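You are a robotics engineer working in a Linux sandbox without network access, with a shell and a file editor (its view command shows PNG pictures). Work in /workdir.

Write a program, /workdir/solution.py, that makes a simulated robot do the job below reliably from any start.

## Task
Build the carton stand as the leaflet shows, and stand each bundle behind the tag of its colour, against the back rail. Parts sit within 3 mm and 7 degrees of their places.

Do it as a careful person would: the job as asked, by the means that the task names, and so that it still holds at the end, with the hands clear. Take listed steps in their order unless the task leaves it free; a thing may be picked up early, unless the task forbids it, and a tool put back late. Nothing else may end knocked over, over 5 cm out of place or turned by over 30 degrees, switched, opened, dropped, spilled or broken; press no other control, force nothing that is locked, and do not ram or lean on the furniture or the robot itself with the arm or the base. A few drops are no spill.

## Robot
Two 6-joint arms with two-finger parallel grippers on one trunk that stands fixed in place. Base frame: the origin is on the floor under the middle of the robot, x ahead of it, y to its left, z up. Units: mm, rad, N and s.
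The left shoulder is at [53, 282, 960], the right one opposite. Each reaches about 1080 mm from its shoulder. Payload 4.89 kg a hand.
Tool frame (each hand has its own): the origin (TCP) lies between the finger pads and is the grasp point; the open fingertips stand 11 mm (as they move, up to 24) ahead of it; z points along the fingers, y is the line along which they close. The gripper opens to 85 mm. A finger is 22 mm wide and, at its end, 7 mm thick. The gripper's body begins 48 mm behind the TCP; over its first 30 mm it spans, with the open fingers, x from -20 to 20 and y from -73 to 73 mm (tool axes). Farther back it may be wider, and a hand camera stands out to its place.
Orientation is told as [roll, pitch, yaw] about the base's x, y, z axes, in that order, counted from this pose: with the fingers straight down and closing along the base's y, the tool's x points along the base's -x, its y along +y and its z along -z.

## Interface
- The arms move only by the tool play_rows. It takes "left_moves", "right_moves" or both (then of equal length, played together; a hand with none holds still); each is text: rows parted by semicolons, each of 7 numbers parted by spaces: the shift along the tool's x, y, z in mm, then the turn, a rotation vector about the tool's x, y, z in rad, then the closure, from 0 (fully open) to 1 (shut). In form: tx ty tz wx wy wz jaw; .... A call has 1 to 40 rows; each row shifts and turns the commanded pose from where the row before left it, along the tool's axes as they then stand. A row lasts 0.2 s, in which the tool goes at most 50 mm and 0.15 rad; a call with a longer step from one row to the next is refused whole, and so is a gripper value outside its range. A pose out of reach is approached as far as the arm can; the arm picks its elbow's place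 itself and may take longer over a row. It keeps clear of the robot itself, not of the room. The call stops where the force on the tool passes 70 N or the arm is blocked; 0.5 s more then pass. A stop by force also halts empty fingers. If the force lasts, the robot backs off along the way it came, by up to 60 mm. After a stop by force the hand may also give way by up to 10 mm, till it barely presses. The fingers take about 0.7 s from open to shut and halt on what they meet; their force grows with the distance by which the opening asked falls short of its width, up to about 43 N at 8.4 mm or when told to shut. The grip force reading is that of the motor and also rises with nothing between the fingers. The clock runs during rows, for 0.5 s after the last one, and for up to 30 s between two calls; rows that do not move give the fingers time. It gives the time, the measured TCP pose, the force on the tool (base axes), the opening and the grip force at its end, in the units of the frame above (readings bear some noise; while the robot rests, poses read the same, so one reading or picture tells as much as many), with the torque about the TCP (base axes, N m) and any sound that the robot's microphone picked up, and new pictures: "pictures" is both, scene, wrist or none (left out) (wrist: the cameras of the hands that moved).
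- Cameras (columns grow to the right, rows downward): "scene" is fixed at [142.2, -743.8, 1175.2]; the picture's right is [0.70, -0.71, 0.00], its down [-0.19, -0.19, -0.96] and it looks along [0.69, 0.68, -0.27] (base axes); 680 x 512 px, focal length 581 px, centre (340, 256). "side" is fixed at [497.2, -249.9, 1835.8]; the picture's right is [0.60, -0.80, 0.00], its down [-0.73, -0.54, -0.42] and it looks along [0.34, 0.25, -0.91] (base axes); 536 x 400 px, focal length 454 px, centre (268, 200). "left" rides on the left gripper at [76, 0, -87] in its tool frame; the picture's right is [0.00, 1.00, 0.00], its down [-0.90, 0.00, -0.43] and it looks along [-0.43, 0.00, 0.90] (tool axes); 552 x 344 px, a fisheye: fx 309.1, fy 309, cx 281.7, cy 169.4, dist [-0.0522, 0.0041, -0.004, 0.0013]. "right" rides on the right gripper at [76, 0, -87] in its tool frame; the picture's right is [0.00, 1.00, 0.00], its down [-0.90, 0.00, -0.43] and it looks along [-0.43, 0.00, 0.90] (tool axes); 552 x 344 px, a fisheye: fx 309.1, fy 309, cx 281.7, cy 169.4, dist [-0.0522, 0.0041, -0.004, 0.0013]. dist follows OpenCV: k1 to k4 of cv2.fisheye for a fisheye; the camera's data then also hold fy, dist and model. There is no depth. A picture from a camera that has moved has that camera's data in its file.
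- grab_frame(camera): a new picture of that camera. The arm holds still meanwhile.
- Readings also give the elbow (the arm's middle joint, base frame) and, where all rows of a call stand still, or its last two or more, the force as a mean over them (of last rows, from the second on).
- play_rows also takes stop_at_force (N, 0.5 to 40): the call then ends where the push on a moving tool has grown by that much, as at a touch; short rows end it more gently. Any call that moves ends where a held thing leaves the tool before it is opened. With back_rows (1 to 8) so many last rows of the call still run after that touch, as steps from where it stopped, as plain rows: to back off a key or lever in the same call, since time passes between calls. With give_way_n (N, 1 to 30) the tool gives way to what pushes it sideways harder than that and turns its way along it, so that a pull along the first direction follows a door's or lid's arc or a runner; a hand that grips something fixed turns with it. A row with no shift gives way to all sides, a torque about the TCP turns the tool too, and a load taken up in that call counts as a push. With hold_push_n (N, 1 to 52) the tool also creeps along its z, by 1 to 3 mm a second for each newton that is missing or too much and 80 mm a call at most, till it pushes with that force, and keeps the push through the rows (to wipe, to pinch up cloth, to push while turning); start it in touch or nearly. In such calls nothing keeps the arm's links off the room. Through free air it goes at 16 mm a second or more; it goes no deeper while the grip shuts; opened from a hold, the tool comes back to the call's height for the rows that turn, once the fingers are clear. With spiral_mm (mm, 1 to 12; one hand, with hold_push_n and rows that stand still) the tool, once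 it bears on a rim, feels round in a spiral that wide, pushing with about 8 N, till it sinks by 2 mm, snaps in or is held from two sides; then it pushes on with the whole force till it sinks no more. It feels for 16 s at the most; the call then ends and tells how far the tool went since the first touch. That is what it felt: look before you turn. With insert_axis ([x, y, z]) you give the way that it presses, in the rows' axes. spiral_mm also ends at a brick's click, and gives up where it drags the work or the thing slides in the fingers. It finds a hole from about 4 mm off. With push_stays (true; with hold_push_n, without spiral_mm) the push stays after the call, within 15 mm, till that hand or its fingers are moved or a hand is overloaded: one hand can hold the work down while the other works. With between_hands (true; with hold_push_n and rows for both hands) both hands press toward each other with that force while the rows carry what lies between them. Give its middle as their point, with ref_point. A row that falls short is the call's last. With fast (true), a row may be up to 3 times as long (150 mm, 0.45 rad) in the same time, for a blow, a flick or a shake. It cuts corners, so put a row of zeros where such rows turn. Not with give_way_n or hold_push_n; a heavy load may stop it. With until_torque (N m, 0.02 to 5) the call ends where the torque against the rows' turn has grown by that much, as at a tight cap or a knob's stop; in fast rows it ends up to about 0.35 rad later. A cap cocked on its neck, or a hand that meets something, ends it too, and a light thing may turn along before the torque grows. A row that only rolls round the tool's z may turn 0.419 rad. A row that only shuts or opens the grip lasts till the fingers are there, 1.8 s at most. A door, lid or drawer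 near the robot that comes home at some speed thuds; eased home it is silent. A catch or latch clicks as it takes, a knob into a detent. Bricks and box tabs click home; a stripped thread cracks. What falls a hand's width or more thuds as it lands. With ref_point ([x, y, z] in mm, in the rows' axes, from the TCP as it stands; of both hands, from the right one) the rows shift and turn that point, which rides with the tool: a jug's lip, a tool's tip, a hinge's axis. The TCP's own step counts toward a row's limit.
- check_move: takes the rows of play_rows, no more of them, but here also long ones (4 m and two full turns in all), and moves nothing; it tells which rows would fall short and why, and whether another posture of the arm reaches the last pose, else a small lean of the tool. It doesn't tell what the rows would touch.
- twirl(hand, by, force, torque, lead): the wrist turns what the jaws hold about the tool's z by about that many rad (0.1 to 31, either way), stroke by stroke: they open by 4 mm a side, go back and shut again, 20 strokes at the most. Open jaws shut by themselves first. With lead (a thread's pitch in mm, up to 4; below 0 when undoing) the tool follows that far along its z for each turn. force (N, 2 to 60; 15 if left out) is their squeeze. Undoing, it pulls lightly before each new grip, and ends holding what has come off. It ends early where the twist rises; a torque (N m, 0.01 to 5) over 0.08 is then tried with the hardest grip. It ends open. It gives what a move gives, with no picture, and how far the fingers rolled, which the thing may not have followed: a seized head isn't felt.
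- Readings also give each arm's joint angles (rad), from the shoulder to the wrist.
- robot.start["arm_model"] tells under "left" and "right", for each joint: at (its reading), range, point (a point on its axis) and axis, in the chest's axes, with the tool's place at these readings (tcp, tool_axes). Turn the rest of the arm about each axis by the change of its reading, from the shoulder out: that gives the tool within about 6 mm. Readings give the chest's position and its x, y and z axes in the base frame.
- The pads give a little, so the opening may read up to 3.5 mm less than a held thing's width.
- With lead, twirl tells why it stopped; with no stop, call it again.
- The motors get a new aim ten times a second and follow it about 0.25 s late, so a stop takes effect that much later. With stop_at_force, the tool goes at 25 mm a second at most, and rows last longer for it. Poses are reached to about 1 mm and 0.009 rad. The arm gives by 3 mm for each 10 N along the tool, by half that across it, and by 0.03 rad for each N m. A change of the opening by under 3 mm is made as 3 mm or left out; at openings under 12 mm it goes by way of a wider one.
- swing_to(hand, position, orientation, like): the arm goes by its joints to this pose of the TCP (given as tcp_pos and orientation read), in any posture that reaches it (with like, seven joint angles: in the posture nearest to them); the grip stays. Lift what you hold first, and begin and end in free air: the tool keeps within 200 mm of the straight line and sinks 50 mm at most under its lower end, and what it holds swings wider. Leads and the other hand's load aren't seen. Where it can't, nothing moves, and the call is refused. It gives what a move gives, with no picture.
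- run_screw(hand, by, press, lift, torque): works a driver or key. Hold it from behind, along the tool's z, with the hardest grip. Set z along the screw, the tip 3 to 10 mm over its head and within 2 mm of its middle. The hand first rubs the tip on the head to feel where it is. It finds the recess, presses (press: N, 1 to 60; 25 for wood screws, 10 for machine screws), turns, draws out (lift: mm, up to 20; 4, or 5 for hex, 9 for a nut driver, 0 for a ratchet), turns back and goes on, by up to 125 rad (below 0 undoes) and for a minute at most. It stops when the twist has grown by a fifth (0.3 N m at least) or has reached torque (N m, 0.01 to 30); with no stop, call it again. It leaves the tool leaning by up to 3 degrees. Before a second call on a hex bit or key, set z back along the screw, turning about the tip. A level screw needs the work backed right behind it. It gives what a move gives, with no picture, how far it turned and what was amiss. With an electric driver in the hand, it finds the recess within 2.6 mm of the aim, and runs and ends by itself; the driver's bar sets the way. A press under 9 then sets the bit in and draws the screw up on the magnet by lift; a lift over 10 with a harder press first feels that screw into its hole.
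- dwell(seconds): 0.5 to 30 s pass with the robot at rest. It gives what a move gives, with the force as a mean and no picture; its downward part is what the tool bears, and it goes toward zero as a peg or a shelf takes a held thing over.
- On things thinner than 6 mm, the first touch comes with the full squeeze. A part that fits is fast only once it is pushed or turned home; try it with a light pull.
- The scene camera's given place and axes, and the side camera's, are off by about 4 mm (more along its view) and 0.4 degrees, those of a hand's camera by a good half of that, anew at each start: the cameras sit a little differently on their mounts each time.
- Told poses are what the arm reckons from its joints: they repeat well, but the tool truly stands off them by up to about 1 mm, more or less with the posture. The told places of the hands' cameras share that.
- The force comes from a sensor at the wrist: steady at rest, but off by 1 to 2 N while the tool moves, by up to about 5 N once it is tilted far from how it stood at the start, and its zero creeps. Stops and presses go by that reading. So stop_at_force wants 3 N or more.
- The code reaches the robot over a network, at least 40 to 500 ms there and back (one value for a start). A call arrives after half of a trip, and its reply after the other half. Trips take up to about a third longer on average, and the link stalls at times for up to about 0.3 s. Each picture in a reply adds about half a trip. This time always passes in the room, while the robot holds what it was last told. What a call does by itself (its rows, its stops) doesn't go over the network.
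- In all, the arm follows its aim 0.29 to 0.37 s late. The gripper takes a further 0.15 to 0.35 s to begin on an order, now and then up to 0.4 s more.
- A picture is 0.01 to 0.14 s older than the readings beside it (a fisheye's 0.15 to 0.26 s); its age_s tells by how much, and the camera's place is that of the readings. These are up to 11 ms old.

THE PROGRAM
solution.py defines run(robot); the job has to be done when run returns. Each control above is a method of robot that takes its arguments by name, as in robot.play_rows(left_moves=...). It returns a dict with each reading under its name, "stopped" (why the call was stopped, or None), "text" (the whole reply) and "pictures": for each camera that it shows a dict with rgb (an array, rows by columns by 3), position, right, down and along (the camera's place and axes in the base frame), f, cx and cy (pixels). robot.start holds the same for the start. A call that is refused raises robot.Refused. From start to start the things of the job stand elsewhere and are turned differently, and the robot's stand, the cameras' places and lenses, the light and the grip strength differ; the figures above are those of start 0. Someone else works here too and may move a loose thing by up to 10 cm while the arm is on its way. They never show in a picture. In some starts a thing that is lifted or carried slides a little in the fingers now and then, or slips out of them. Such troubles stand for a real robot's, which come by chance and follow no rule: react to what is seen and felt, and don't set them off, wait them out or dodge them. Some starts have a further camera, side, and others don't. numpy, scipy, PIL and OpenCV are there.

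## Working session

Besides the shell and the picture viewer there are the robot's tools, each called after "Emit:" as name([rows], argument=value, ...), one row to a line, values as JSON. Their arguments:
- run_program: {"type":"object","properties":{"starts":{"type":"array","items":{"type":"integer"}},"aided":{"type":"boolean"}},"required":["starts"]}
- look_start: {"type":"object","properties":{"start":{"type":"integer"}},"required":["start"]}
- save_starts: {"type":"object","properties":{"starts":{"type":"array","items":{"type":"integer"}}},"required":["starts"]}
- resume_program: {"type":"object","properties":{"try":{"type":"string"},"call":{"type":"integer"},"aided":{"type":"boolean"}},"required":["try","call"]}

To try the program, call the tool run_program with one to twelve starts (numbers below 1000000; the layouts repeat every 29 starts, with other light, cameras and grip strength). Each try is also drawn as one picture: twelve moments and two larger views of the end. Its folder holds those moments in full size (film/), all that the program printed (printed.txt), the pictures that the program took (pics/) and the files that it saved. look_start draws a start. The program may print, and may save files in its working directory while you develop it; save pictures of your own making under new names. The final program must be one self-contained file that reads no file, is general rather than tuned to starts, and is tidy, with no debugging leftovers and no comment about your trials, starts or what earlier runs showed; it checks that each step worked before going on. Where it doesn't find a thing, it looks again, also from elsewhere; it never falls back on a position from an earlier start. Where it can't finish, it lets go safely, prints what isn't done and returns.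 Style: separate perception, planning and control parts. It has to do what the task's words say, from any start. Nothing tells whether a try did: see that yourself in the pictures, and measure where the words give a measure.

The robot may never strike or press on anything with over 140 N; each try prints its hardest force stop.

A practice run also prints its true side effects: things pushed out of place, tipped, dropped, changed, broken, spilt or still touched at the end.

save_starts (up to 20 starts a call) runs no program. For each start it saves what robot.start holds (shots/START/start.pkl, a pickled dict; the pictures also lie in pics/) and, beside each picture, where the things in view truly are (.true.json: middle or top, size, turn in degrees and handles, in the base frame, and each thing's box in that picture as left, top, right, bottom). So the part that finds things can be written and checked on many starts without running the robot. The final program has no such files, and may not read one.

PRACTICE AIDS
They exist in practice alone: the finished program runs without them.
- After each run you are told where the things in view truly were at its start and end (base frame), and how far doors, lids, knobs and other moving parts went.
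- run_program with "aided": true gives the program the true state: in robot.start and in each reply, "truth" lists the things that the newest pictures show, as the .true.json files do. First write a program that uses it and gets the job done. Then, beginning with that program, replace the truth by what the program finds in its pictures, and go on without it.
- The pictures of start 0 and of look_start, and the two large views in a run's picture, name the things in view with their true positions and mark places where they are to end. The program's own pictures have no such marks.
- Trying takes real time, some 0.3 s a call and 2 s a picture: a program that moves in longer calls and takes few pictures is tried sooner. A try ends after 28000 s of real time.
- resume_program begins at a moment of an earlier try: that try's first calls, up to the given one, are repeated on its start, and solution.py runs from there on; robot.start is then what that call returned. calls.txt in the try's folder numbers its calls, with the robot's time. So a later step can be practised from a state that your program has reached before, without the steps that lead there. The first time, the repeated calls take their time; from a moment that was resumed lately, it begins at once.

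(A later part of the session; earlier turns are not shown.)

```bash
cd /workdir; cat src/e_planning.py src/f_control.py
```

```text
# ======================================================================================
# Planning
# ======================================================================================

REACH = 814.0  # the longest stretch that the arm is sent to
CLEAR, SNUG = 10.0, 1.5  # the room kept while travelling, and the least room on a straight way in or out
PAD_DEPTH = 11.0  # a grip's point lies this far behind the fingertips
SIGHT = turn(-13 * DEG * Y) @ Z  # the middle of what the camera sees past the fingers, in tool axes


def in_reach(hand, tool, spare=0.0):
    stand = posture(hand, tool)
    return 330 < stand.stretch < REACH - spare and stand.bend > 0.5 + spare / 100 and abs(stand.roll) < 3.0 - spare / 50


class Space:
    """The room that one arm has among the things that it must not touch."""

    def __init__(self, hand, *solids):
        self.hand, self.solids = hand, Boxes.joined(solids)

    def room(self, tool, gap, load=Boxes()):
        if not in_reach(self.hand, tool):
            return -np.inf
        return Boxes.joined([body_boxes(self.hand, tool, gap), load.at(tool)]).distance_to(self.solids)


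def space_of(scene, arm):
    """The arm's space as things stand now, with the other arm in it."""
    return Space(arm.hand, scene.solids(without=[arm.held]), scene.fence, scene.other(arm).boxes().grown(CLEAR))


# ---- Paths ---------------------------------------------------------------------------

def rest_pose(scene, hand):
    height = scene.base.level + TALLEST + 120
    return pose((500, 0.8 * SHOULDERS[hand][1], height), FINGERS_DOWN)


def raised(hand, tool, height):
    """The pose lifted to this height, and drawn in as far as the arm's reach asks."""
    tool = shifted(tool, max(0, height - tool[2, 3]) * Z)
    inward = unit((SHOULDERS[hand] - tool[:3, 3]) * [1, 1, 0])
    while posture(hand, tool).stretch > REACH - 3:
        tool = shifted(tool, 5 * inward)
    return tool


def unwound(hand, a, b):
    """Poses after a, up to b, between which the last joint keeps within its range."""
    first, last = posture(hand, a).roll, posture(hand, b).roll
    if abs(last - first) < 2.6:
        return [b]
    middle = pose((a[:3, 3] + b[:3, 3]) / 2, frame(a[:3, 1], a[:3, 2] + b[:3, 2]))
    return [middle @ pose(rotation=turn(((first + last) / 2 - posture(hand, middle).roll) * Z)), b]


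def passable(space, corners, gap, load):
    """Whether the straight ways between the poses keep clear; close to a tight end they may be as tight."""
    ends = [(tool[:3, 3], space.room(tool, gap, load) - 1) for tool in (corners[0], corners[-1])]
    for a, b in zip(corners, corners[1:]):
        distance, angle = gap_between(a, b)
        for share in np.linspace(0, 1, int(max(distance / 10, angle / 0.06)) + 2)[1:]:
            tool = between(a, b, share)
            needed = min(CLEAR - 1, *(max(room, -5) + 0.1 * np.linalg.norm(tool[:3, 3] - end) for end, room in ends))
            if space.room(tool, gap, load) < needed:
                return False
    return True


def leading_through(hand, corners):
    return [corners[0]] + [tool for a, b in zip(corners, corners[1:]) for tool in unwound(hand, a, b)]


def plain_route(space, start, goal, gap, load):
    """The straight way, or the lowest clear way up, across and down; None where there is none."""
    heights = min(start[2, 3], goal[2, 3]) + np.array([20, 40, 60, 85, 110, 140, 180, 230])
    for way in [[]] + [[raised(space.hand, start, height), raised(space.hand, goal, height)] for height in heights]:
        corners = leading_through(space.hand, [start, *way, goal])
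        if passable(space, corners, gap, load):
            return corners
    return None


def winding_route(space, start, goal, gap, load):
    """Grows clear ways from both ends, mostly upward and toward the robot, until two of them meet."""
    chance = np.random.default_rng(0)
    trees = [[start]], [[goal]]
    for attempt in range(500):
        own, other = trees[attempt % 2], trees[1 - attempt % 2]
        way = own[chance.integers(len(own))]
        step = nudged(way[-1], chance.normal((-30, 0, 25, 0, 0, 0), (45, 45, 30, 0.12, 0.12, 0.2)) * chance.uniform(0.3, 1.5))
        if space.room(step, gap, load) < CLEAR or not passable(space, [way[-1], step], gap, load):
            continue
        own.append(way + [step])
        nearest = min(other, key=lambda way: np.linalg.norm((way[-1] - step)[:3, 3]))
        link = leading_through(space.hand, [step, nearest[-1]])
        if passable(space, link, gap, load):
            corners = way + link + nearest[-2::-1]
            return corners[::-1] if attempt % 2 else corners
    return None


def route(scene, arm, goals, finder):
    """The corners of a clear way to the first of the goals that the finder gets to, or None."""
    space, load = space_of(scene, arm), arm.load()
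    for goal in goals:
        corners = space.room(goal, arm.gap, load) > 0 and finder(space, arm.tool, goal, arm.gap, load)
        if corners:
            return corners[1:]
    return None


def way_out(space, tool, direction, gap, least, load=None):
    """The tightest spot on the straight way out from the pose, and the pose at which all comes free."""
    tightest = np.inf
    for distance in range(0, 200, 10):
        at = shifted(tool, distance * direction)
        room = space.room(at, gap)
        tightest = min(tightest, room)
        if tightest < least:
            break
        if (distance >= 50 and room >= CLEAR) if load is None else space.room(at, gap, load) >= CLEAR:
            return tightest, at
    return -np.inf, None


# ---- Grasps --------------------------------------------------------------------------

Grip = namedtuple("Grip", "in_hand width cost")
Access = namedtuple("Access", "room opening free lifted")
Transfer = namedtuple("Transfer", "cost part hand grip place pick put")


def grip_sites(part):
    """Where the part may be gripped: the point between the pads, the closing axis, the width and a cost."""
    if part.kind == "hoop":
        return [((x, 0, HOOP_BAR), turn(rolled * DEG * X) @ Y, 6.0, (x / 15) ** 2 + abs(rolled) / 8)
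                for x in (0, 15, -15) for rolled in (0, 15, -15, 30, -30)]
    if part.kind == "tag":
        point = (0, 0, TAG_SIZE[2] - 9)
        return [(point, X, TAG_SIZE[0], 0), (point, Y, TAG_SIZE[1], 3)]
    if part.kind == "rail":
        return [((0, y, RAIL_SIZE[2] - 7), X, RAIL_SIZE[0], (y / 50) ** 2) for y in np.arange(-104, 105, 13)]
    height = BUNDLE_SIZES[part.shape.tint][1]
    return [((x, 0, height - depth), Y, BUNDLE_THICKNESS, (x / 25) ** 2 + cost)
            for x in (0, 15, -15, 30, -30, 45, -45) for depth, cost in ((13, 0), (7, 1.5))]


def grips(part):
    """Each grip site with the fingers coming from each side, and the camera on either side of them."""
    for (point, axis, width, cost), angle, side in itertools.product(grip_sites(part), range(-60, 61, 10), (1, -1)):
        pointing = turn(angle * DEG * axis) @ unit(axis[2] * axis - Z)
        tool = pose(point - (fingertip(width) - PAD_DEPTH) * pointing, frame(side * axis, pointing))
        yield Grip(inverse(tool), width, cost)


def strain(hand, tool, spare=4):
    """A cost for how awkward a pose is for the arm."""
    if not in_reach(hand, tool, spare):
        return np.inf
    stand = posture(hand, tool)
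    return 4 * (1 + tool[2, 2]) + max(0, stand.stretch - 780) / 30 + (stand.roll / np.pi) ** 2


def access(space, shape, where, grip, least):
    """How the gripper gets to and from the shape at this pose, empty and holding it, or None."""
    tool = where @ inverse(grip.in_hand)
    held_room, lifted = way_out(space, tool, Z, grip.width, least, shape.boxes.at(grip.in_hand))
    if lifted is None:
        return None
    beside, best = Space(space.hand, space.solids, shape.boxes.at(where)), None
    for margin, direction in itertools.product((9, 5.5, 3.5, 2.5), (-tool[:3, 2], Z)):
        if best is None or margin > best.room + 0.3:
            room, free = way_out(beside, tool, direction, grip.width + 2 * margin, least)
            if free is not None and (best is None or room > best.room):
                best = Access(min(room, held_room), grip.width + 2 * margin, free, lifted)
    return best


def drop_off_poses(part, place):
    """Where the part may be let go for this place, each with a cost.

    Where the arm can't hold it upright there, the rail or a tag may lean, entered only as far as
    its play allows; let go, it slides home.
    """
    poses = [(place, 0)]
    if part.kind in ("rail", "tag"):
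        for lean, side, axis in itertools.product((4, 6, 8, 10, 12, 14), (1, -1), (Y,) if part.kind == "rail" else (X, Y)):
            entered = min(8.0, 0.8 / np.tan(lean * DEG)) * Z
            leaning = pose(entered / 2, turn(side * lean * DEG * axis)) @ pose(-entered / 2)
            poses.append((shifted(place, ENTRY_DEPTH[part.kind] * Z - entered) @ leaning, 6 + lean))
    return poses


def plan_transfer(scene, part, places):
    """The best way for one hand to take the part to one of the places, or None.

    A part that a hand holds already stays in that grip, and the plan has no pick.
    """
    holding = [(arm.hand, Grip(arm.in_hand, arm.gap, 0)) for arm in scene.arms.values() if arm.held is part]
    drop_offs = [(drop_off, cost + gap_between(part.pose, scene.base.pose @ place)[1])
                 for place in places for drop_off, cost in drop_off_poses(part, place)]
    options = []
    for hand, grip in holding or itertools.product(HANDS, grips(part)):
        out_of_hand = inverse(grip.in_hand)
        pick_cost = 0 if holding else grip.cost + strain(hand, part.pose @ out_of_hand)
        for drop_off, cost in drop_offs if pick_cost < np.inf else ():
            cost += pick_cost + strain(hand, scene.base.pose @ drop_off @ out_of_hand, spare=0 if holding else 4)
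            options += [(cost, hand, grip, drop_off)] if cost < np.inf else []
    spaces = {hand: Space(hand, scene.solids(without=[part]), scene.fence) for hand in HANDS}
    plans = []
    for cost, hand, grip, place in sorted(options, key=lambda option: option[0]):
        if plans and (len(plans) >= 12 or cost + 2.5 > min(plan.cost for plan in plans)):
            break
        put = access(spaces[hand], part.shape, scene.base.pose @ place, grip, least=-SNUG if holding else SNUG)
        pick = put if holding or not put else access(spaces[hand], part.shape, part.pose, grip, least=SNUG)
        if pick:
            cost += sum(12 / max(each.room, 1) for each in (pick, put))
            plans.append(Transfer(cost, part, hand, grip, place, None if holding else pick, put))
    return min(plans, key=lambda plan: plan.cost, default=None)


# ---- Viewpoints ----------------------------------------------------------------------

def viewpoints(hand, target, distances):
    turns = itertools.product(range(-180, 180, 30), range(-45, 61, 15), (-30, 0, 30))
    for (yaw, pitch, lean), distance in itertools.product(turns, distances):
        rotation = turn(yaw * DEG * Z) @ turn(-pitch * DEG * Y) @ turn(lean * DEG * X) @ FINGERS_DOWN
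        tool = pose(target - rotation @ (CAMERA_ON_TOOL[:3, 3] + distance * SIGHT), rotation)
        if tool[2, 2] < -0.45 and in_reach(hand, tool, spare=10):
            yield tool


def best_viewpoints(space, arm, candidates, badness):
    """The few best of the tool's poses by their badness and the way there, best first."""
    def travel(tool):
        rolled = posture(arm.hand, tool).roll - posture(arm.hand, arm.tool).roll
        return np.linalg.norm((tool - arm.tool)[:3, 3]) / 400 + np.linalg.norm((tool - arm.tool)[:3, 2]) + abs(rolled) / 3

    rated = []
    for cost, tool in sorted(((travel(tool), tool) for tool in candidates), key=lambda pair: pair[0]):
        if len(rated) >= 8 and cost + 0.6 > min(total for total, _ in rated):
            break
        if space.room(tool, arm.gap) >= 2 * CLEAR:
            rated.append((cost + badness(tool), tool))
    return [tool for _, tool in sorted(rated, key=lambda pair: pair[0])[:8]]


def knowledge(arm, tool, shape, where, blockers):
    """What a picture from this pose of the tool would tell of the shape's pose, as a normal matrix."""
    hiding = Boxes.joined([blockers, body_boxes(arm.hand, tool, arm.gap, with_camera=False)])
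    rows = lever(outline(arm.lens, tool @ CAMERA_ON_TOOL, shape, where, hiding), where[:3, 3])
    return rows.T @ rows


def doubt(normal, leeway):
    """How far off, in mm, a pose would be that is known this well."""
    variances = np.diag(np.linalg.inv(normal + np.diag(leeway ** -2.0)))
    return np.sqrt(variances @ [1, 1, 1, 40 ** 2, 40 ** 2, 40 ** 2])


def watching_poses(scene, watcher, part, passing):
    """Poses from which the free hand sees both the base and the part, best first.

    They leave the other hand room to go through the passing poses.
    """
    worker, base = scene.other(watcher), scene.base
    in_the_way = [body_boxes(worker.hand, tool, worker.gap).grown(CLEAR) for tool in (worker.tool, *passing)]
    space = Space(watcher.hand, scene.solids(), scene.fence, *in_the_way)
    before_part = Boxes.joined([scene.solids(without=[part]), worker.boxes()])
    before_base = Boxes.joined([scene.solids(without=[base]), worker.boxes()])
    own = knowledge(worker, worker.tool, part.shape, part.pose, scene.solids(without=[part]))

    def badness(tool):
        of_part = knowledge(watcher, tool, part.shape, part.pose, before_part)
        of_base = knowledge(watcher, tool, base.shape, base.pose, before_base)
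        return 4 * doubt(own + of_part, GRIPPED) + doubt(of_part, GRIPPED) + 4 * doubt(of_base, RESTING)

    target = apply(part.pose, part.shape.middle / 2)
    return best_viewpoints(space, watcher, [watcher.tool, *viewpoints(watcher.hand, target, (200, 260, 330))], badness)
# ======================================================================================
# Control
# ======================================================================================

ROWS_PER_CALL = 40
BRISK, CARRYING, CAREFUL, CREEPING = 40.0, 30.0, 5.0, 2.0  # mm a row
SWING = 0.12  # rad a row


class Trouble(Exception):
    """A step did not go as planned."""


def glide(a, b, stride):
    """One pose for each row on the straight way from a to b; fast ways begin and end gently."""
    distance, angle = gap_between(a, b)
    rows = max(distance / stride, angle / min(SWING, stride / 150))
    steps = np.ones(int(rows) + 1)
    if stride > CAREFUL and rows > 0.3:
        steps = np.r_[0.3, 0.7, np.ones(max(0, int(np.ceil(rows - 2)))), 0.7, 0.3]
    return [between(a, b, share) for share in np.cumsum(steps) / steps.sum()]


class Driver:
    """Plays motions on the robot and keeps the arms' state up to date from its replies."""

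    def __init__(self, robot, arms):
        self.robot, self.arms = robot, arms
        self.read(robot.start)
        self.aims = {hand: arm.tool for hand, arm in arms.items()}  # the poses that the arms were last told
        self.jaws = {hand: float(np.clip(1 - arm.gap / FULL_GAP, 0, 1)) for hand, arm in arms.items()}

    def read(self, reply):
        for hand, arm in self.arms.items():
            rotation = Rotation.from_euler("xyz", reply[f"{hand}_orientation"]).as_matrix() @ FINGERS_DOWN
            arm.tool, arm.gap = pose(reply[f"{hand}_tcp_pos"], rotation), reply[f"{hand}_finger_gap"]
            arm.force = np.array(reply[f"{hand}_contact_force"])
            if arm.held and arm.gap < arm.held_width - 3:
                arm.held.pose, arm.held = None, None
            if arm.held:
                arm.held.pose = arm.tool @ arm.in_hand

    def look(self, arm):
        picture = self.robot.grab_frame(camera=arm.hand)["pictures"][arm.hand]
        view = View(picture, arm, self.arms.values())
        arm.lens = view.lens
        return view

    def play(self, arm, poses, **options):
        """Plays one call that leads through the poses; gives the reply."""
        rows = []
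        for a, b in zip([self.aims[arm.hand], *poses], poses):
            step = inverse(a) @ b
            rows.append(" ".join(f"{n:.5f}" for n in (*step[:3, 3], *rotvec_of(step[:3, :3]), self.jaws[arm.hand])))
        carried = {each: each.held for each in self.arms.values() if each.held}
        reply = self.robot.play_rows(**{f"{arm.hand}_moves": ";".join(rows)}, **options)
        self.read(reply)
        self.aims[arm.hand] = arm.tool if reply["stopped"] else poses[-1]
        for each, part in carried.items():
            if not each.held:
                raise Trouble(f"the {part.name} slipped out of the {each.hand} hand")
        return reply

    def move(self, arm, legs, guard=None):
        """Goes straight to each (pose, stride) in turn; gives why the arm stopped short, or None.

        With a guard, in N, it stops at a touch of that force.
        """
        poses = [self.aims[arm.hand]]
        for corner, stride in legs:
            poses += glide(poses[-1], corner, stride)
        poses = [*poses[1:], poses[-1]]
        for first in range(0, len(poses), ROWS_PER_CALL):
            options = {"stop_at_force": guard} if guard else {}
            stopped = self.play(arm, poses[first:first + ROWS_PER_CALL], **options)["stopped"]
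            if stopped:
                return stopped
        return None

    def travel(self, arm, corners):
        """Moves through free air, and then trues the told pose by where the arm came to rest."""
        stopped = self.move(arm, [(corner, CARRYING if arm.held else BRISK) for corner in corners])
        distance, angle = gap_between(self.aims[arm.hand], arm.tool)
        self.aims[arm.hand] = between(self.aims[arm.hand], arm.tool, 1.0 if distance > 2 or angle > 0.015 else 0.4)
        return stopped or ("out of reach" if distance > 8 else None)

    def set_gap(self, arm, gap):
        self.jaws[arm.hand] = float(np.clip(1 - gap / FULL_GAP, 0, 1))
        self.play(arm, [self.aims[arm.hand]] * 3)

    def feel_for_hole(self, arm):
        """Presses the held part down and feels round until it sinks in."""
        down = arm.tool[:3, :3].T @ -Z
        self.play(arm, [self.aims[arm.hand]] * 3, hold_push_n=10, spiral_mm=4, insert_axis=down.tolist())
        self.aims[arm.hand] = arm.tool
```

```bash
cd /workdir; cat src/g_job.py dev/hooks.py dev/build.sh dev/replay.py
```

```text
# ======================================================================================
# The job
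# ======================================================================================

BENCH_LEVELS = (760, 720, 800, 680, 840)  # the heights at which the board is looked for
BENCH_SPOTS = ((850, 0), (850, -300), (850, 300), (650, 0), (650, -400), (650, 400))
# Looks of the left hand, mirrored for the right: ahead and aside of the base's middle, and the hand's yaw and pitch.
CALIBRATION_LOOKS = ((0, 0, 0, 15), (0, 0, 90, 0), (0, 0, 0, 45), (0, 0, -90, 0), (0, 0, 150, -30))
SURVEY_LOOKS = (((-60, 40, 0, 15), (-30, 280, 0, 15), (-110, 280, 0, 30)),
                ((-130, 100, 30, 0), (-20, 240, 90, 0), (-60, 420, 0, 15)),
                ((40, 60, 0, 30), (-200, 200, 0, 0), (20, 400, -30, 30)))
BUNDLE_SQUEEZE = 5.0  # mm by which the opening asked falls short of a bundle: a moderate grip
CAGE = 12.5  # an opening that lets a hoop settle but not tip over in its holes
TOLERANCE = (2.2, 3 * DEG)
MOST_STEPS, MOST_TROUBLES = 70, 4


def close(a, b, distance, angle):
    return bool(np.all(np.less(gap_between(a, b), (distance, angle))))


class Job:
    def __init__(self, robot):
        self.scene = Scene()
        self.driver = Driver(robot, self.scene.arms)
        self.calibrated = False

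    # ---- Getting about ----

    def travel(self, arm, *goals):
        """Takes the arm to the first of the goals that it has a way to; the other arm makes room if need be."""
        scene, other = self.scene, self.scene.other(arm)
        corners = route(scene, arm, goals, plain_route)
        if corners is None and not other.held and scene.base.level is not None:
            self.park(other)
            corners = route(scene, arm, goals, plain_route)
        corners = corners or route(scene, arm, goals[:2], winding_route)
        if corners is None:
            raise Trouble(f"the {arm.hand} arm has no clear way")
        stopped = self.driver.travel(arm, corners)
        if stopped:
            raise Trouble(f"the {arm.hand} arm was stopped on its way: {stopped}")

    def park(self, arm):
        goals = [rest_pose(self.scene, arm.hand)]
        corners = route(self.scene, arm, goals, plain_route) or route(self.scene, arm, goals, winding_route)
        if corners:
            self.driver.travel(arm, corners)

    def glance(self, arm, target, distance, yaw=0, pitch=15):
        """A view of the target from about this distance, with the hand turned about so."""
        scene = self.scene
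        wanted = turn(yaw * DEG * Z) @ turn(-pitch * DEG * Y) @ FINGERS_DOWN
        candidates = viewpoints(arm.hand, np.asarray(target, float), (distance, 1.2 * distance))
        space = space_of(scene, arm) if scene.other(arm).held else Space(arm.hand, scene.solids(), scene.fence)
        self.travel(arm, *best_viewpoints(space, arm, candidates,
                                          lambda tool: 4 * np.linalg.norm(rotvec_of(tool[:3, :3] @ wanted.T))))
        return self.driver.look(arm)

    def look_round(self, looks):
        """The views of these looks, by each hand that is free."""
        centre, views = self.scene.base.pose[:3, 3], []
        for arm in sorted(self.scene.arms.values(), key=lambda arm: np.linalg.norm(arm.tool[:3, 3] - centre)):
            side = 1 if arm.hand == "left" else -1
            for ahead, aside, yaw, pitch in () if arm.held else looks:
                views.append(self.glance(arm, centre + [ahead, side * aside, 0], 290, side * yaw, pitch))
        return views

    # ---- Finding the kit ----

    def find_base(self):
        scene, views = self.scene, []
        lowest = min(arm.tool[2, 3] for arm in scene.arms.values())
        scene.fence = Boxes.spanning((0, 2000, -2000, 2000, 0, lowest - 45), (950, 2000, -2000, 2000, 0, 2000))
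        for x, y in BENCH_SPOTS:
            arm = scene.arms["left" if y > 0 else "right"]
            views.append(self.glance(arm, (x, y, BENCH_LEVELS[0]), 400))
            if locate_base(scene, views, BENCH_LEVELS, (500, 1100, -600, 600)):
                scene.fence_in(unsure=True)
                return
        raise Trouble("the base was not found")

    def true_cameras(self):
        self.find_base()
        calibrate(self.scene, self.look_round(CALIBRATION_LOOKS))
        self.calibrated = True

    def rise(self, arm):
        """Lifts a free hand over the height of the tallest part."""
        heights = self.scene.base.level + TALLEST + np.array([50, 80, 110])
        if arm.tool[2, 3] < heights[0] - 10 and not arm.held:
            self.travel(arm, *(raised(arm.hand, arm.tool, height) for height in heights), rest_pose(self.scene, arm.hand))

    def survey(self):
        """Looks the bench over: checks what is known, and looks again from elsewhere while a part is missing."""
        scene, views = self.scene, []
        for arm in scene.arms.values():
            self.rise(arm)
        try:
            for looks in SURVEY_LOOKS:
                scene.fence_in(unsure=True)
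                fresh = self.look_round(looks)
                views += fresh
                take_stock(scene, fresh, views)
                missing = [part.name for part in scene.parts if part.pose is None]
                if not missing:
                    return
            raise Trouble(f"not found: {', '.join(missing)}")
        finally:
            scene.fence_in()

    # ---- Moving one part ----

    def pick(self, plan):
        """Takes the part up, unless it has moved since the plan was made."""
        scene, driver, part, grip = self.scene, self.driver, plan.part, plan.grip
        arm, planned = scene.arms[plan.hand], part.pose
        self.travel(arm, plan.pick.free)
        driver.set_gap(arm, plan.pick.opening)
        if part.seat is None and not track(scene, part, [driver.look(arm)]):
            raise Trouble(f"the {part.name} is no longer where it was")
        if not close(planned, part.pose, 4, 4 * DEG):
            return
        correction = part.pose @ inverse(planned)
        free, grasp = correction @ plan.pick.free, part.pose @ inverse(grip.in_hand)
        met_something = driver.move(arm, [(free, CREEPING), (grasp, CAREFUL)], guard=6)
        if not met_something:
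            driver.set_gap(arm, grip.width - BUNDLE_SQUEEZE if part.kind == "bundle" else 0)
        if met_something or not grip.width - 3.5 < arm.gap < grip.width + 2:
            driver.set_gap(arm, plan.pick.opening)
            driver.move(arm, [(free, 2 * CAREFUL)])
            raise Trouble(f"the fingers did not get hold of the {part.name}")
        arm.held, arm.held_width, arm.in_hand = part, arm.gap, inverse(arm.tool) @ part.pose
        part.seat, part.goal = None, plan.place
        stopped = driver.move(arm, [(correction @ plan.pick.lifted, CAREFUL)])
        if stopped:
            raise Trouble(f"the {part.name} could not be lifted: {stopped}")

    def watch(self, part, watcher, passing):
        """Places the free hand where it sees the base and the part."""
        poses = watching_poses(self.scene, watcher, part, passing)
        if not poses or poses[0] is not watcher.tool:
            self.travel(watcher, *poses)

    def look_both(self):
        return [self.driver.look(arm) for arm in self.scene.arms.values()]

    def measure_in_hand(self, arm):
        """Finds how the held part truly lies in the hand, against the base as both cameras see it."""
        seen = fit_on_base(self.scene, arm.held, self.look_both(), arm.held.pose)
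        if seen is None:
            raise Trouble(f"the {arm.held.name} was not seen over the base")
        arm.held.pose = self.scene.base.pose @ seen
        arm.in_hand = inverse(arm.tool) @ arm.held.pose

    def lower(self, arm, place, feeling):
        """Lowers the held part straight into its place; tells whether it got there."""
        part, driver = arm.held, self.driver
        goal = self.scene.base.pose @ place @ inverse(arm.in_hand)
        height = (arm.tool - goal)[2, 3]
        upright = place[2, 2] > 0.9999
        if part.kind == "bundle":
            short = -4 * self.scene.base.pose[:3, 0]
            if driver.move(arm, [(shifted(goal, short + height * Z), CREEPING), (shifted(goal, short + 2 * Z), CAREFUL)], guard=5):
                return False
            driver.move(arm, [(shifted(goal, 2 * Z - short / 8), CREEPING / 2)], guard=4)
            driver.move(arm, [(shifted(driver.aims[arm.hand], -3.5 * Z), CREEPING / 2)], guard=5)
        else:
            driver.move(arm, [(shifted(goal, (height - 5) * Z), CREEPING)], guard=8)
            driver.move(arm, [(shifted(goal, -2.0 * upright * Z), CREEPING)], guard=6)
            if feeling and (arm.tool - goal)[2, 3] > 2.5:
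                driver.feel_for_hole(arm)
        return (arm.tool - goal)[2, 3] < 2.5

    def put(self, plan):
        """Carries the held part over its place and sets it in, unless it is seen to lie otherwise than planned."""
        scene, driver, part = self.scene, self.driver, plan.part
        arm = scene.arms[plan.hand]
        put_down = scene.base.pose @ plan.place @ inverse(plan.grip.in_hand)
        over = inverse(scene.base.pose) @ plan.put.lifted @ plan.grip.in_hand
        self.travel(arm, plan.put.lifted)
        self.watch(part, scene.other(arm), (put_down, plan.put.free))
        for attempt in range(4):
            self.measure_in_hand(arm)
            if not close(put_down, scene.base.pose @ plan.place @ inverse(arm.in_hand), 6, 4 * DEG):
                return
            if self.lower(arm, plan.place, feeling=attempt > 0):
                break
            driver.move(arm, [(scene.base.pose @ over @ inverse(arm.in_hand), CAREFUL)])
        else:
            raise Trouble(f"the {part.name} did not go in")
        arm.held = None
        if part.kind == "hoop":
            driver.set_gap(arm, CAGE)
        driver.set_gap(arm, plan.put.opening)
        driver.move(arm, [(shifted(driver.aims[arm.hand], (plan.put.free - put_down)[:3, 3]), 2 * CAREFUL)])
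        place = min(part.places, key=lambda place: sum(gap_between(place, plan.place)))
        part.seat = fit_on_base(scene, part, self.look_both(), scene.base.pose @ place)
        if part.seat is None:
            raise Trouble(f"the {part.name} was not seen in its place")
        scene.set_base(scene.base.pose)

    # ---- The leaflet's steps ----

    @staticmethod
    def in_place(part):
        return part.seat is not None and any(close(part.seat, place, *TOLERANCE) for place in part.places)

    def plan_for(self, part):
        """The plan for this part, to the free place that it was meant for or else to the farthest one."""
        scene = self.scene
        taken = [other.seat for other in scene.parts if other.kind == part.kind and other is not part and other.seat is not None]
        places = [place for place in part.places if all(abs((place - seat)[1, 3]) > 20 for seat in taken)]
        if part.goal is None:
            places.sort(key=lambda place: -round(gap_between(scene.base.pose @ place, part.pose)[0]))
        else:
            places.sort(key=lambda place: round(abs((place - part.goal)[1, 3])))
        return plan_transfer(scene, part, places[:2]) or plan_transfer(scene, part, places[2:])

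    def next_plan(self):
        """The plan for the part in hand, or for the next in the leaflet's order; None once all are in place."""
        scene = self.scene
        held = [arm.held for arm in scene.arms.values() if arm.held]
        nearest_first = sorted(scene.hoops, key=lambda hoop: gap_between(hoop.pose, scene.base.pose)[0])
        for step in (held, nearest_first, [scene.rail], scene.tags, scene.bundles):
            waiting = [part for part in step if not self.in_place(part)]
            for part in waiting:
                plan = self.plan_for(part)
                if plan:
                    return plan
            if waiting:
                raise Trouble(f"no hand can take the {waiting[0].name} to its place")
        return None

    def build(self):
        self.true_cameras()
        troubles, sure = 0, False
        for _ in range(MOST_STEPS):
            try:
                if not sure:
                    self.survey()
                sure, plan = True, self.next_plan()
                if plan is None:
                    break
                if plan.pick:
                    self.pick(plan)
                else:
                    self.put(plan)
            except Trouble as trouble:
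                print(f"Looking again: {trouble}")
                troubles, sure = troubles + 1, False
                if troubles > MOST_TROUBLES:
                    raise
        for arm in self.scene.arms.values():
            self.park(arm)


def run(robot):
    job = Job(robot)
    try:
        job.build()
    except Trouble as trouble:
        print(f"Stopped: {trouble}")


# ---------------- dev hooks ----------------
import time as _t, pickle as _pk, traceback as _tb
np.set_printoptions(precision=2, suppress=True, linewidth=220)
def _P6(p): return None if p is None else np.r_[p[:3,3],rotvec_of(p[:3,:3])/DEG]
_S={'clock':0,'n':0,'views':0}
def _log(*a): print('[%3d %5.0fs]'%(_S['n'],_S['clock']),*a,flush=True)
_play=Driver.play
def _dplay(self,arm,poses,**o):
    try: r=_play(self,arm,poses,**o)
    except Trouble:
        r=_S['last'];_S['n']+=1;_log('   LOST in play',arm.hand,len(poses),'at',arm.tool[:3,3],'gap',arm.gap,r['text'].replace('\n',' | ')[-300:],r['stopped']);raise
    _S['clock']=r['clock'];_S['n']+=1
    e=twist_between(poses[-1],arm.tool)
    extra=[x for x in r['text'].split('\n') if not x.startswith(('left_','right_','chest','clock','left joints','right joints','stopped')) and x.strip()]
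    if o or r['stopped'] or extra or np.linalg.norm(e[:3])>1.5 or _VERBOSE:
        _log('   play',arm.hand,len(poses),o or '','at',arm.tool[:3,3],'err',np.r_[e[:3],e[3:]/DEG],'F',arm.force,'gap',arm.gap,r[arm.hand+'_grip_force'],(r['stopped'] or '')[:130],extra or '')
    return r
Driver.play=_dplay
_VERBOSE=True
_look=Driver.look
def _dlook(self,arm):
    v=_look(self,arm);_S['n']+=1;v.n=_S['n']
    sc=_S['job'].scene
    _S.setdefault('snaps',{})[v.n]=dict(hand=arm.hand,arms={h:(a.tool,a.gap,a.camera_fix) for h,a in sc.arms.items()},parts={p.name:(p.pose,p.level,p.seat,(p.holder.centres,p.holder.halves,p.holder.axes)) for p in sc.parts})
    return v
Driver.look=_dlook
_fit=fit
def fit(views,items,others,reaches,mounts=None):
    r=_fit(views,items,others,reaches,mounts)
    if (len(views)<=2 and _S['n']>3) or mounts is not None or r[0].support>0.5 and _S['n']>3:
        for it,f in zip(items,r):
            d=twist_between(it[1],f.pose)
            _log('   fit',it[0].kind,it[0].tint,[getattr(v,'n',0) for v in views],'sup %.2f n %d'%(f.support,f.count),'moved',np.r_[d[:3],d[3:]/DEG],'sd',np.r_[f.spread[:3],f.spread[3:]/DEG])
    if mounts: _log('mounts',{h:_P6(m) for h,m in mounts.items()})
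    return r
def _wrap(cls,name,before=None,after=None):
    f=getattr(cls,name)
    def g(self,*a,**k):
        if before: before(self,*a,**k)
        r=f(self,*a,**k)
        if after: after(self,r,*a,**k)
        return r
    setattr(cls,name,g)
def _desc(self,pl):
    if pl is None: return
    sc=self.scene
    t=pl.part.pose@inverse(pl.grip.in_hand);u=sc.base.pose@pl.place@inverse(pl.grip.in_hand)
    site=apply(inverse(pl.grip.in_hand),[0,0,fingertip(pl.grip.width)-PAD_DEPTH])
    _log('PLAN' if pl.pick else 'PUT ','%-13s %-5s cost %4.1f site %s w%2d tilt %2.0f roll %4.0f/%4.0f str %3.0f/%3.0f room %.1f/%.1f open %d/%d lean %.0f'%(pl.part.name,pl.hand,pl.cost,np.round(site),pl.grip.width,np.arccos(-t[2,2])/DEG,posture(pl.hand,t).roll/DEG,posture(pl.hand,u).roll/DEG,posture(pl.hand,t).stretch,posture(pl.hand,u).stretch,(pl.pick or pl.put).room,pl.put.room,(pl.pick or pl.put).opening,pl.put.opening,np.arccos(min(1,pl.place[2,2]))/DEG),'cpu %.0f'%_t.process_time())
_wrap(Job,'next_plan',after=_desc)
def _dump(self,*a,**k):
    for p in self.scene.parts: _log('PART',p.name,_P6(p.pose))
_wrap(Job,'survey',after=_dump)
def _seat(self,r,plan):
    if plan.part.seat is None: return
    p=plan.part;pl=min(p.places,key=lambda q:sum(gap_between(q,p.seat)));d=twist_between(pl,p.seat)
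    _log('SEAT',p.name,np.r_[d[:3],d[3:]/DEG],'base',_P6(self.scene.base.pose))
_wrap(Job,'put',after=_seat)
_wrap(Job,'__init__',after=lambda self,r,*a:_S.update(job=self))
_Tinit=Trouble.__init__
def _tinit(self,*a):
    _Tinit(self,*a);_log('TROUBLE',*a)
Trouble.__init__=_tinit
_run=run
def run(robot):
    try: _run(robot)
    except Exception: _tb.print_exc(file=__import__('sys').stdout)
    finally:
        _pk.dump(_S.get('snaps'),open('snaps.pkl','wb'));_log('END cpu %.0f'%_t.process_time())

_read=Driver.read
def _dread(self,reply):
    _S['last']=reply;_read(self,reply)
Driver.read=_dread
#!/bin/bash
# build.sh [final]: concatenates src into solution.py (with dev hooks unless final)
cd /workdir; cat src/*.py > dev/main.py
if [ "$1" = final ]; then cp dev/main.py solution.py; else cat dev/main.py dev/hooks.py ${1:+dev/$1.py} > solution.py; fi
from util import *
class Run:
    def __init__(s,name):
        s.dir=glob.glob(f'/workdir/runs/{name}*')[0];s.snaps=pickle.load(open(s.dir+'/snaps.pkl','rb'))
    def scene(s,n):
        d=s.snaps[n];sc=Scene()
        for h,(t,g,f) in d['arms'].items(): sc.arms[h].tool,sc.arms[h].gap,sc.arms[h].camera_fix=t,g,f
        for p in sc.parts:
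            p.pose,p.level,p.seat,h=d['parts'][p.name];p.holder=Boxes(*h)
        if sc.base.pose is not None: sc.fence_in()
        return sc
    def file(s,n):
        fs=sorted(f for f in glob.glob(s.dir+'/pics/*.png') if '/000_' not in f and f.endswith(('left.png','right.png')))
        return fs[len(fs)-len(s.snaps)+sorted(s.snaps).index(n)]
    def view(s,n,fix_from=None):
        sc=s.scene(n);h=s.snaps[n]['hand'];f=s.file(n)
        if fix_from: sc.arms[h].camera_fix=s.snaps[fix_from]['arms'][h][2]
        d=json.load(open(f[:-4]+'.json'));d['rgb']=cv2.imread(f)[...,::-1].copy()
        v=View(d,sc.arms[h],sc.arms.values());v.n=n;return v
    def show(s,ns,cols=2,scale=1.5,at=None):
        ims=[]
        for n in ns:
            sc=s.scene(at or n);v=s.view(n)
            im=draw(v,[(p.shape,p.pose) for p in sc.located()],Boxes.joined(p.holder for p in sc.parts),s=scale)
            cv2.putText(im,str(n)+v.hand,(4,16),0,.6,(0,255,255),1);ims.append(im)
        tile(ims,cols)
def part(sc,name): return [p for p in sc.parts if p.name==name][0]
if __name__=='__main__':
    r=Run(sys.argv[1]);ns=list(map(int,sys.argv[2:]));r.show(ns,2 if len(ns)<=4 else 3,1.5 if len(ns)<=4 else 1)
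```

```bash
cd /workdir; cat dev/util.py dev/fake.py; ls runs/ runs/011_start1; grep -E "PLAN|PUT|SEAT|TROUBLE|LOST|END" runs/011_start0/printed.txt | cut -c1-200
```

```text
import sys;sys.path.insert(0,'/workdir/dev')
from main import *
import main,json,pickle,glob,time
np.set_printoptions(precision=2,suppress=True,linewidth=200)
def loadview(f,gap=85,fix=None):
    d=json.load(open(f[:-4]+'.json'));d['rgb']=cv2.imread(f)[...,::-1].copy()
    a=Arm('left' if 'left' in f else 'right');a.gap=gap
    if fix: a.camera_fix=fix[a.hand]
    a.tool=pose(d['position'],frame(np.array(d['down']),np.array(d['along'])))@inverse(CAMERA_ON_TOOL)
    v=View(d,a,[a]);v.tool=a.tool;return v
def draw(v,items,others=Boxes(),s=2,crop=None,boxes=False):
    im=cv2.resize(np.clip(v.rgb*1.1,0,255).astype('u1'),None,fx=s,fy=s,interpolation=cv2.INTER_CUBIC)
    for k,(sh,w) in enumerate(items):
        rest=[a.boxes.at(b) for j,(a,b) in enumerate(items) if j!=k]
        e=find_edges(v,v.pose,sh,w,Boxes.joined([others,v.blind,*rest]),1)
        for p,f,m in zip(v.project(e.points),e.found,e.miss):
            cv2.circle(im,tuple(np.round((p+.5)*s-.5).astype(int)),1,(0,255,0) if f and abs(m)<1.2 else (255,0,255),-1)
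    if boxes:
        for p in v.project(v.blind.only(slice(0,14)).skin(5)): cv2.circle(im,tuple(np.round((p+.5)*s).astype(int)),0,(0,255,255),-1)
    if crop: im=im[crop[1]*s:crop[3]*s,crop[0]*s:crop[2]*s]
    return im[...,::-1].copy()
def tile(ims,cols,out='/workdir/dev/a.png'):
    h=max(i.shape[0] for i in ims);w=max(i.shape[1] for i in ims)
    S=np.zeros(((len(ims)+cols-1)//cols*h,cols*w,3),'u1')
    for k,i in enumerate(ims): S[k//cols*h:k//cols*h+i.shape[0],k%cols*w:k%cols*w+i.shape[1]]=i
    cv2.imwrite(out,S)
def P6(p): return np.r_[p[:3,3],rotvec_of(p[:3,:3])/DEG]
"""kinematic dry run: perception replaced by truth"""
import sys;sys.path.insert(0,'/workdir/dev')
from dry import *
class Fake:
    Refused=RuntimeError
    def __init__(s,n):
        s.start=pickle.load(open(f'/workdir/shots/{n}/start.pkl','rb'));s.clock=0;s.calls=0;s.pics=0
        s.T={h:pose(s.start[h+'_tcp_pos'],FINGERS_DOWN) for h in HANDS};s.gap={h:85. for h in HANDS};s.width=0;s.jaw={h:0 for h in HANDS}
    def play_rows(s,left_moves=None,right_moves=None,**k):
        h='left' if left_moves else 'right';rows=[np.array(r.split(),float) for r in (left_moves or right_moves).split(';')]
        assert len(rows)<=40
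        for r in rows:
            assert np.linalg.norm(r[:3])<=50 and np.linalg.norm(r[3:6])<=.15,r
            s.T[h]=s.T[h]@pose(r[:3],turn(r[3:6]));s.clock+=max(.2,np.linalg.norm(r[:3])/25 if k else 0)
            if posture(h,s.T[h]).stretch>816: print('  !! stretch',posture(h,s.T[h]).stretch)
        if r[6]!=s.jaw[h]: s.gap[h]=max(85*(1-r[6]),s.width if 85*(1-r[6])<s.width else 0);s.clock+=.7
        s.jaw[h]=r[6];s.clock+=.8;s.calls+=1
        o=dict(stopped=None,text='',clock=s.clock)
        for h in HANDS: o.update({h+'_tcp_pos':s.T[h][:3,3],h+'_orientation':Rotation.from_matrix(s.T[h][:3,:3]@FINGERS_DOWN).as_euler('xyz'),h+'_finger_gap':s.gap[h],h+'_contact_force':[0,0,0],h+'_grip_force':0})
        return o
    def grab_frame(s,camera):
        s.pics+=1;c=s.T[camera]@CAMERA_ON_TOOL
        return dict(pictures={camera:dict(s.start['pictures'][camera],position=c[:3,3],down=c[:3,1],along=c[:3,2])})
def go(n,verbose=False):
    tr=scene_of(n);R=Fake(n)
    def lb(sc,*a): note_resting(sc,sc.base,tr.base.pose,758);return True
    def loc(sc,parts,*a):
        for p in parts:
            q=[q for q in tr.parts if q.name==p.name][0];note_resting(sc,p,q.pose,q.level)
    main.locate_base=lb;main.locate=loc;main.calibrate=lambda *a:None;main.track=lambda *a:True
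    main.fit_on_base=lambda sc,p,v,g:inverse(sc.base.pose)@g
    job=Job(R);np_=job.next_plan
    def nx():
        pl=np_()
        if pl:
            R.width=pl.grip.width
            if verbose: print('%4.0f'%R.clock,desc(job.scene,pl))
        return pl
    job.next_plan=nx
    pk=job.park
    def park(a):
        r=pk(a);R.parks=getattr(R,'parks',0)+1
        if verbose: print('   park',a.hand,r)
        return r
    job.park=park
    wt=job.watch
    def watch(p,w,ps):
        wt(p,w,ps);sc=job.scene;k=sc.other(w)
        own=knowledge(k,k.tool,p.shape,p.pose,sc.solids(without=[p]));o=knowledge(w,w.tool,p.shape,p.pose,Boxes.joined([sc.solids(without=[p]),k.boxes()]))
        b=knowledge(w,w.tool,sc.base.shape,sc.base.pose,Boxes.joined([sc.solids(without=[sc.base]),k.boxes()]))
        d=doubt(own+o,GRIPPED),doubt(o,GRIPPED),doubt(b,RESTING);R.worst=max(getattr(R,'worst',(0,'')),(round(d[0],2),p.name))
        if verbose: print('     watch',w.tool[:3,3],'doubt %.2f %.2f %.2f'%d)
    job.watch=watch
    t=time.time()
    try: job.build();res='ok'
    except Trouble as e: res='TROUBLE %s after %s'%(e,[p.name for p in job.scene.parts if p.seat is not None][-1:])
    print(n,res,'sim %.0f calls %d pics %d parks %d cpu %.0f'%(R.clock,R.calls,R.pics,getattr(R,'parks',0),time.time()-t),getattr(R,'worst',0),flush=True)
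if __name__=='__main__':
    for n in sys.argv[1:]: go(int(n),len(sys.argv)==2)
runs/:
002_start1
004_start0
005_start0
006_start0
007_start0
008_start0
009_start0
010_start0
011_start0
011_start1
011_start2
011_start3
011_start4
011_start5

runs/011_start1:
calls.txt
film
film.png
pics
printed.txt
snaps.pkl
solution.py
[ 36    85s] PLAN hoop 5        right cost  5.5 site [ 0.  0. 83.] w 6 tilt 30 roll   22/   5 str 793/679 room 9.2/4.4 open 24/17 lean 0 cpu 9
[ 42   104s] PUT  hoop 5        right cost  6.2 site [ 0. -0. 83.] w 5 tilt 30 roll   22/   5 str 796/679 room 4.3/4.3 open 16/16 lean 0 cpu 9
[ 53   125s] SEAT hoop 5 [ 0.45  0.11 -0.69 -0.13 -0.05 -0.16] base [898.29 -81.82 780.65   0.     0.     2.  ]
[ 53   125s] PLAN hoop 4        right cost  5.0 site [ 0.  0. 83.] w 6 tilt 40 roll   23/   7 str 795/667 room 9.2/9.2 open 24/24 lean 0 cpu 10
[ 60   144s] PUT  hoop 4        right cost  3.6 site [ 0.  0. 83.] w 5 tilt 40 roll   22/   7 str 796/667 room 9.0/9.0 open 23/23 lean 0 cpu 10
[ 71   165s] SEAT hoop 4 [ 0.62  0.79 -0.73  4.   -0.1  -0.03] base [898.29 -81.75 780.65   0.     0.     2.02]
[ 71   165s] PLAN hoop 4        right cost  2.8 site [ 0.  0. 83.] w 6 tilt 11 roll    7/   8 str 763/769 room 9.2/9.2 open 24/24 lean 0 cpu 11
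[ 76   177s] PUT  hoop 4        right cost  2.8 site [ 2. -0. 83.] w 5 tilt 11 roll    7/   8 str 771/771 room 9.1/9.1 open 23/23 lean 0 cpu 11
[ 87   194s] SEAT hoop 4 [ 0.57 -0.18 -0.66  1.45 -0.07 -0.02] base [898.63 -81.81 780.65   0.     0.     2.01]
[ 87   194s] PLAN hoop 2        left  cost  4.2 site [ 0.  0. 83.] w 6 tilt 30 roll   -9/ -25 str 662/796 room 9.2/9.2 open 24/24 lean 0 cpu 11
[ 93   209s] PUT  hoop 2        left  cost  3.8 site [ 0. -0. 83.] w 5 tilt 30 roll   -9/ -25 str 665/796 room 9.0/9.0 open 23/23 lean 0 cpu 11
[111   250s] SEAT hoop 2 [ 0.23  0.4  -0.99  2.54  0.12  0.11] base [899.08 -82.15 780.65   0.    -0.     2.03]
[111   250s] PLAN hoop 1        left  cost  3.7 site [ 0.  0. 83.] w 6 tilt 30 roll   -6/ -22 str 648/767 room 9.2/9.2 open 24/24 lean 0 cpu 12
[117   263s] PUT  hoop 1        left  cost  3.2 site [-0. -0. 82.] w 5 tilt 30 roll   -6/ -22 str 651/767 room 9.0/9.0 open 23/23 lean 0 cpu 12
[128   282s] SEAT hoop 1 [ 0.3  -0.12 -1.07 -0.27 -0.08  0.32] base [899.17 -82.09 780.65   0.    -0.     2.05]
[128   282s] PLAN hoop 3        left  cost  3.1 site [ 0.  0. 83.] w 6 tilt 20 roll   -3/ -19 str 672/771 room 9.2/9.2 open 24/24 lean 0 cpu 13
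[134   295s] PUT  hoop 3        left  cost  3.0 site [-1. -0. 83.] w 5 tilt 20 roll   -3/ -20 str 676/770 room 8.9/8.9 open 23/23 lean 0 cpu 13
[145   315s] SEAT hoop 3 [ 0.26 -0.03 -0.75 -0.28  0.17  0.18] base [899.04 -82.2  780.65  -0.    -0.     2.06]
[145   315s] PLAN back rail     right cost 28.3 site [  0. -65.  21.] w18 tilt 20 roll   92/  91 str 593/809 room 6.9/4.4 open 36/29 lean 14 cpu 14
[151   328s] PUT  back rail     right cost 27.1 site [ -0. -65.  21.] w18 tilt 20 roll   92/  92 str 595/809 room 4.3/4.3 open 29/29 lean 14 cpu 15
[168   377s] SEAT back rail [ 1.38  0.15 -0.78 -0.37 -0.19 -0.28] base [896.79 -80.47 780.65  -0.    -0.     2.68]
[168   377s] PLAN green tag     left  cost  3.0 site [ 0.  0. 41.] w 6 tilt  0 roll   77/  66 str 664/739 room 9.0/9.0 open 24/24 lean 0 cpu 16
[174   396s] PUT  green tag     left  cost  2.9 site [ 0.  0. 41.] w 5 tilt  0 roll   78/  66 str 670/739 room 8.8/8.8 open 23/23 lean 0 cpu 16
[176   405s] TROUBLE the right arm was stopped on its way: out of reach
[183   418s] PUT  green tag     left  cost  2.9 site [ 0.  0. 41.] w 5 tilt  0 roll   66/  66 str 745/738 room 8.8/8.8 open 23/23 lean 0 cpu 17
[193   435s] SEAT green tag [-0.18  0.2  -0.32  0.06 -0.12 -0.61] base [896.72 -80.11 780.65  -0.    -0.     2.68]
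[193   435s] PLAN blue tag      left  cost  3.0 site [ 0.  0. 41.] w 6 tilt  0 roll   88/  63 str 626/769 room 9.0/9.0 open 24/24 lean 0 cpu 18
[199   449s] PUT  blue tag      left  cost  3.0 site [-1.  1. 42.] w 5 tilt  0 roll   88/  63 str 630/767 room 8.3/8.3 open 23/23 lean 0 cpu 18
[210   475s] SEAT blue tag [ 0.1   0.57 -0.42 -0.48 -0.07 -0.93] base [896.67 -80.15 780.65   0.    -0.     2.68]
[210   475s] PLAN orange tag    right cost  3.0 site [ 0.  0. 41.] w 6 tilt  0 roll  -66/ -80 str 779/690 room 9.0/9.0 open 24/24 lean 0 cpu 19
[217   498s] PUT  orange tag    right cost  3.1 site [ 1.  0. 41.] w 5 tilt  0 roll  -66/ -79 str 783/690 room 8.2/8.2 open 23/23 lean 0 cpu 20
[227   520s] SEAT orange tag [ 1.01 -0.67 -0.64  0.71 -0.76 -1.17] base [896.75 -79.74 780.65  -0.     0.     2.74]
[227   520s] PLAN red tag       left  cost  3.9 site [ 0. -0. 41.] w 6 tilt 20 roll   89/  60 str 617/777 room 9.0/6.9 open 24/24 lean 0 cpu 21
[233   538s] PUT  red tag       left  cost  4.0 site [ 1. -0. 41.] w 5 tilt 20 roll   90/  60 str 622/776 room 6.6/6.6 open 23/23 lean 0 cpu 21
[244   566s] SEAT red tag [ 0.27  0.77 -1.45  0.28  0.6   0.02] base [896.65 -80.23 780.65  -0.    -0.     2.73]
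[244   566s] PLAN orange bundle right cost  2.8 site [  0.   0. 109.] w34 tilt 10 roll   -0/   9 str 711/781 room 9.0/9.0 open 52/52 lean 0 cpu 24
[250   586s] PUT  orange bundle right cost  2.8 site [  0.  -0. 109.] w33 tilt 10 roll    0/  10 str 716/781 room 8.8/8.8 open 51/51 lean 0 cpu 24
[262   612s] SEAT orange bundle [ 0.17 -0.51  0.46  0.09  0.06 -0.23] base [896.99 -79.58 780.65   0.    -0.     2.69]
[262   612s] PLAN red bundle    right cost  9.2 site [-30.   0. 129.] w34 tilt  0 roll   -9/   6 str 722/778 room 9.0/2.4 open 52/45 lean 0 cpu 28
[268   628s] PUT  red bundle    right cost  7.8 site [-30.  -0. 130.] w34 tilt  0 roll   -9/   6 str 729/779 room 3.1/3.1 open 45/45 lean 0 cpu 28
[279   650s] SEAT red bundle [-0.62 -0.78  0.77 -0.1   0.09  0.32] base [896.71 -79.79 780.65   0.     0.     2.71]
[279   650s] PLAN green bundle  right cost  3.7 site [-15.   0.  87.] w34 tilt 20 roll   -5/  16 str 641/780 room 9.0/7.8 open 52/52 lean 0 cpu 29
[285   664s] PUT  green bundle  right cost  3.3 site [-15.  -0.  87.] w33 tilt 20 roll   -5/  16 str 644/779 room 8.0/8.0 open 51/51 lean 0 cpu 29
[297   694s] SEAT green bundle [-0.5   0.1   0.19  0.15 -0.    0.15] base [896.68 -79.77 780.65   0.    -0.     2.74]
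[297   694s] PLAN blue bundle   right cost  9.1 site [-15.   0.  97.] w34 tilt 10 roll  -14/  13 str 685/791 room 9.0/1.7 open 52/39 lean 0 cpu 30
[303   710s] PUT  blue bundle   right cost 16.7 site [-16.   0.  98.] w33 tilt 10 roll  -14/  13 str 690/791 room 1.5/1.5 open 38/38 lean 0 cpu 31
[314   734s] SEAT blue bundle [-0.95  0.15  0.77 -0.05  0.1   0.1 ] base [896.91 -79.65 780.65  -0.     0.     2.77]
[316   742s] END cpu 31
```

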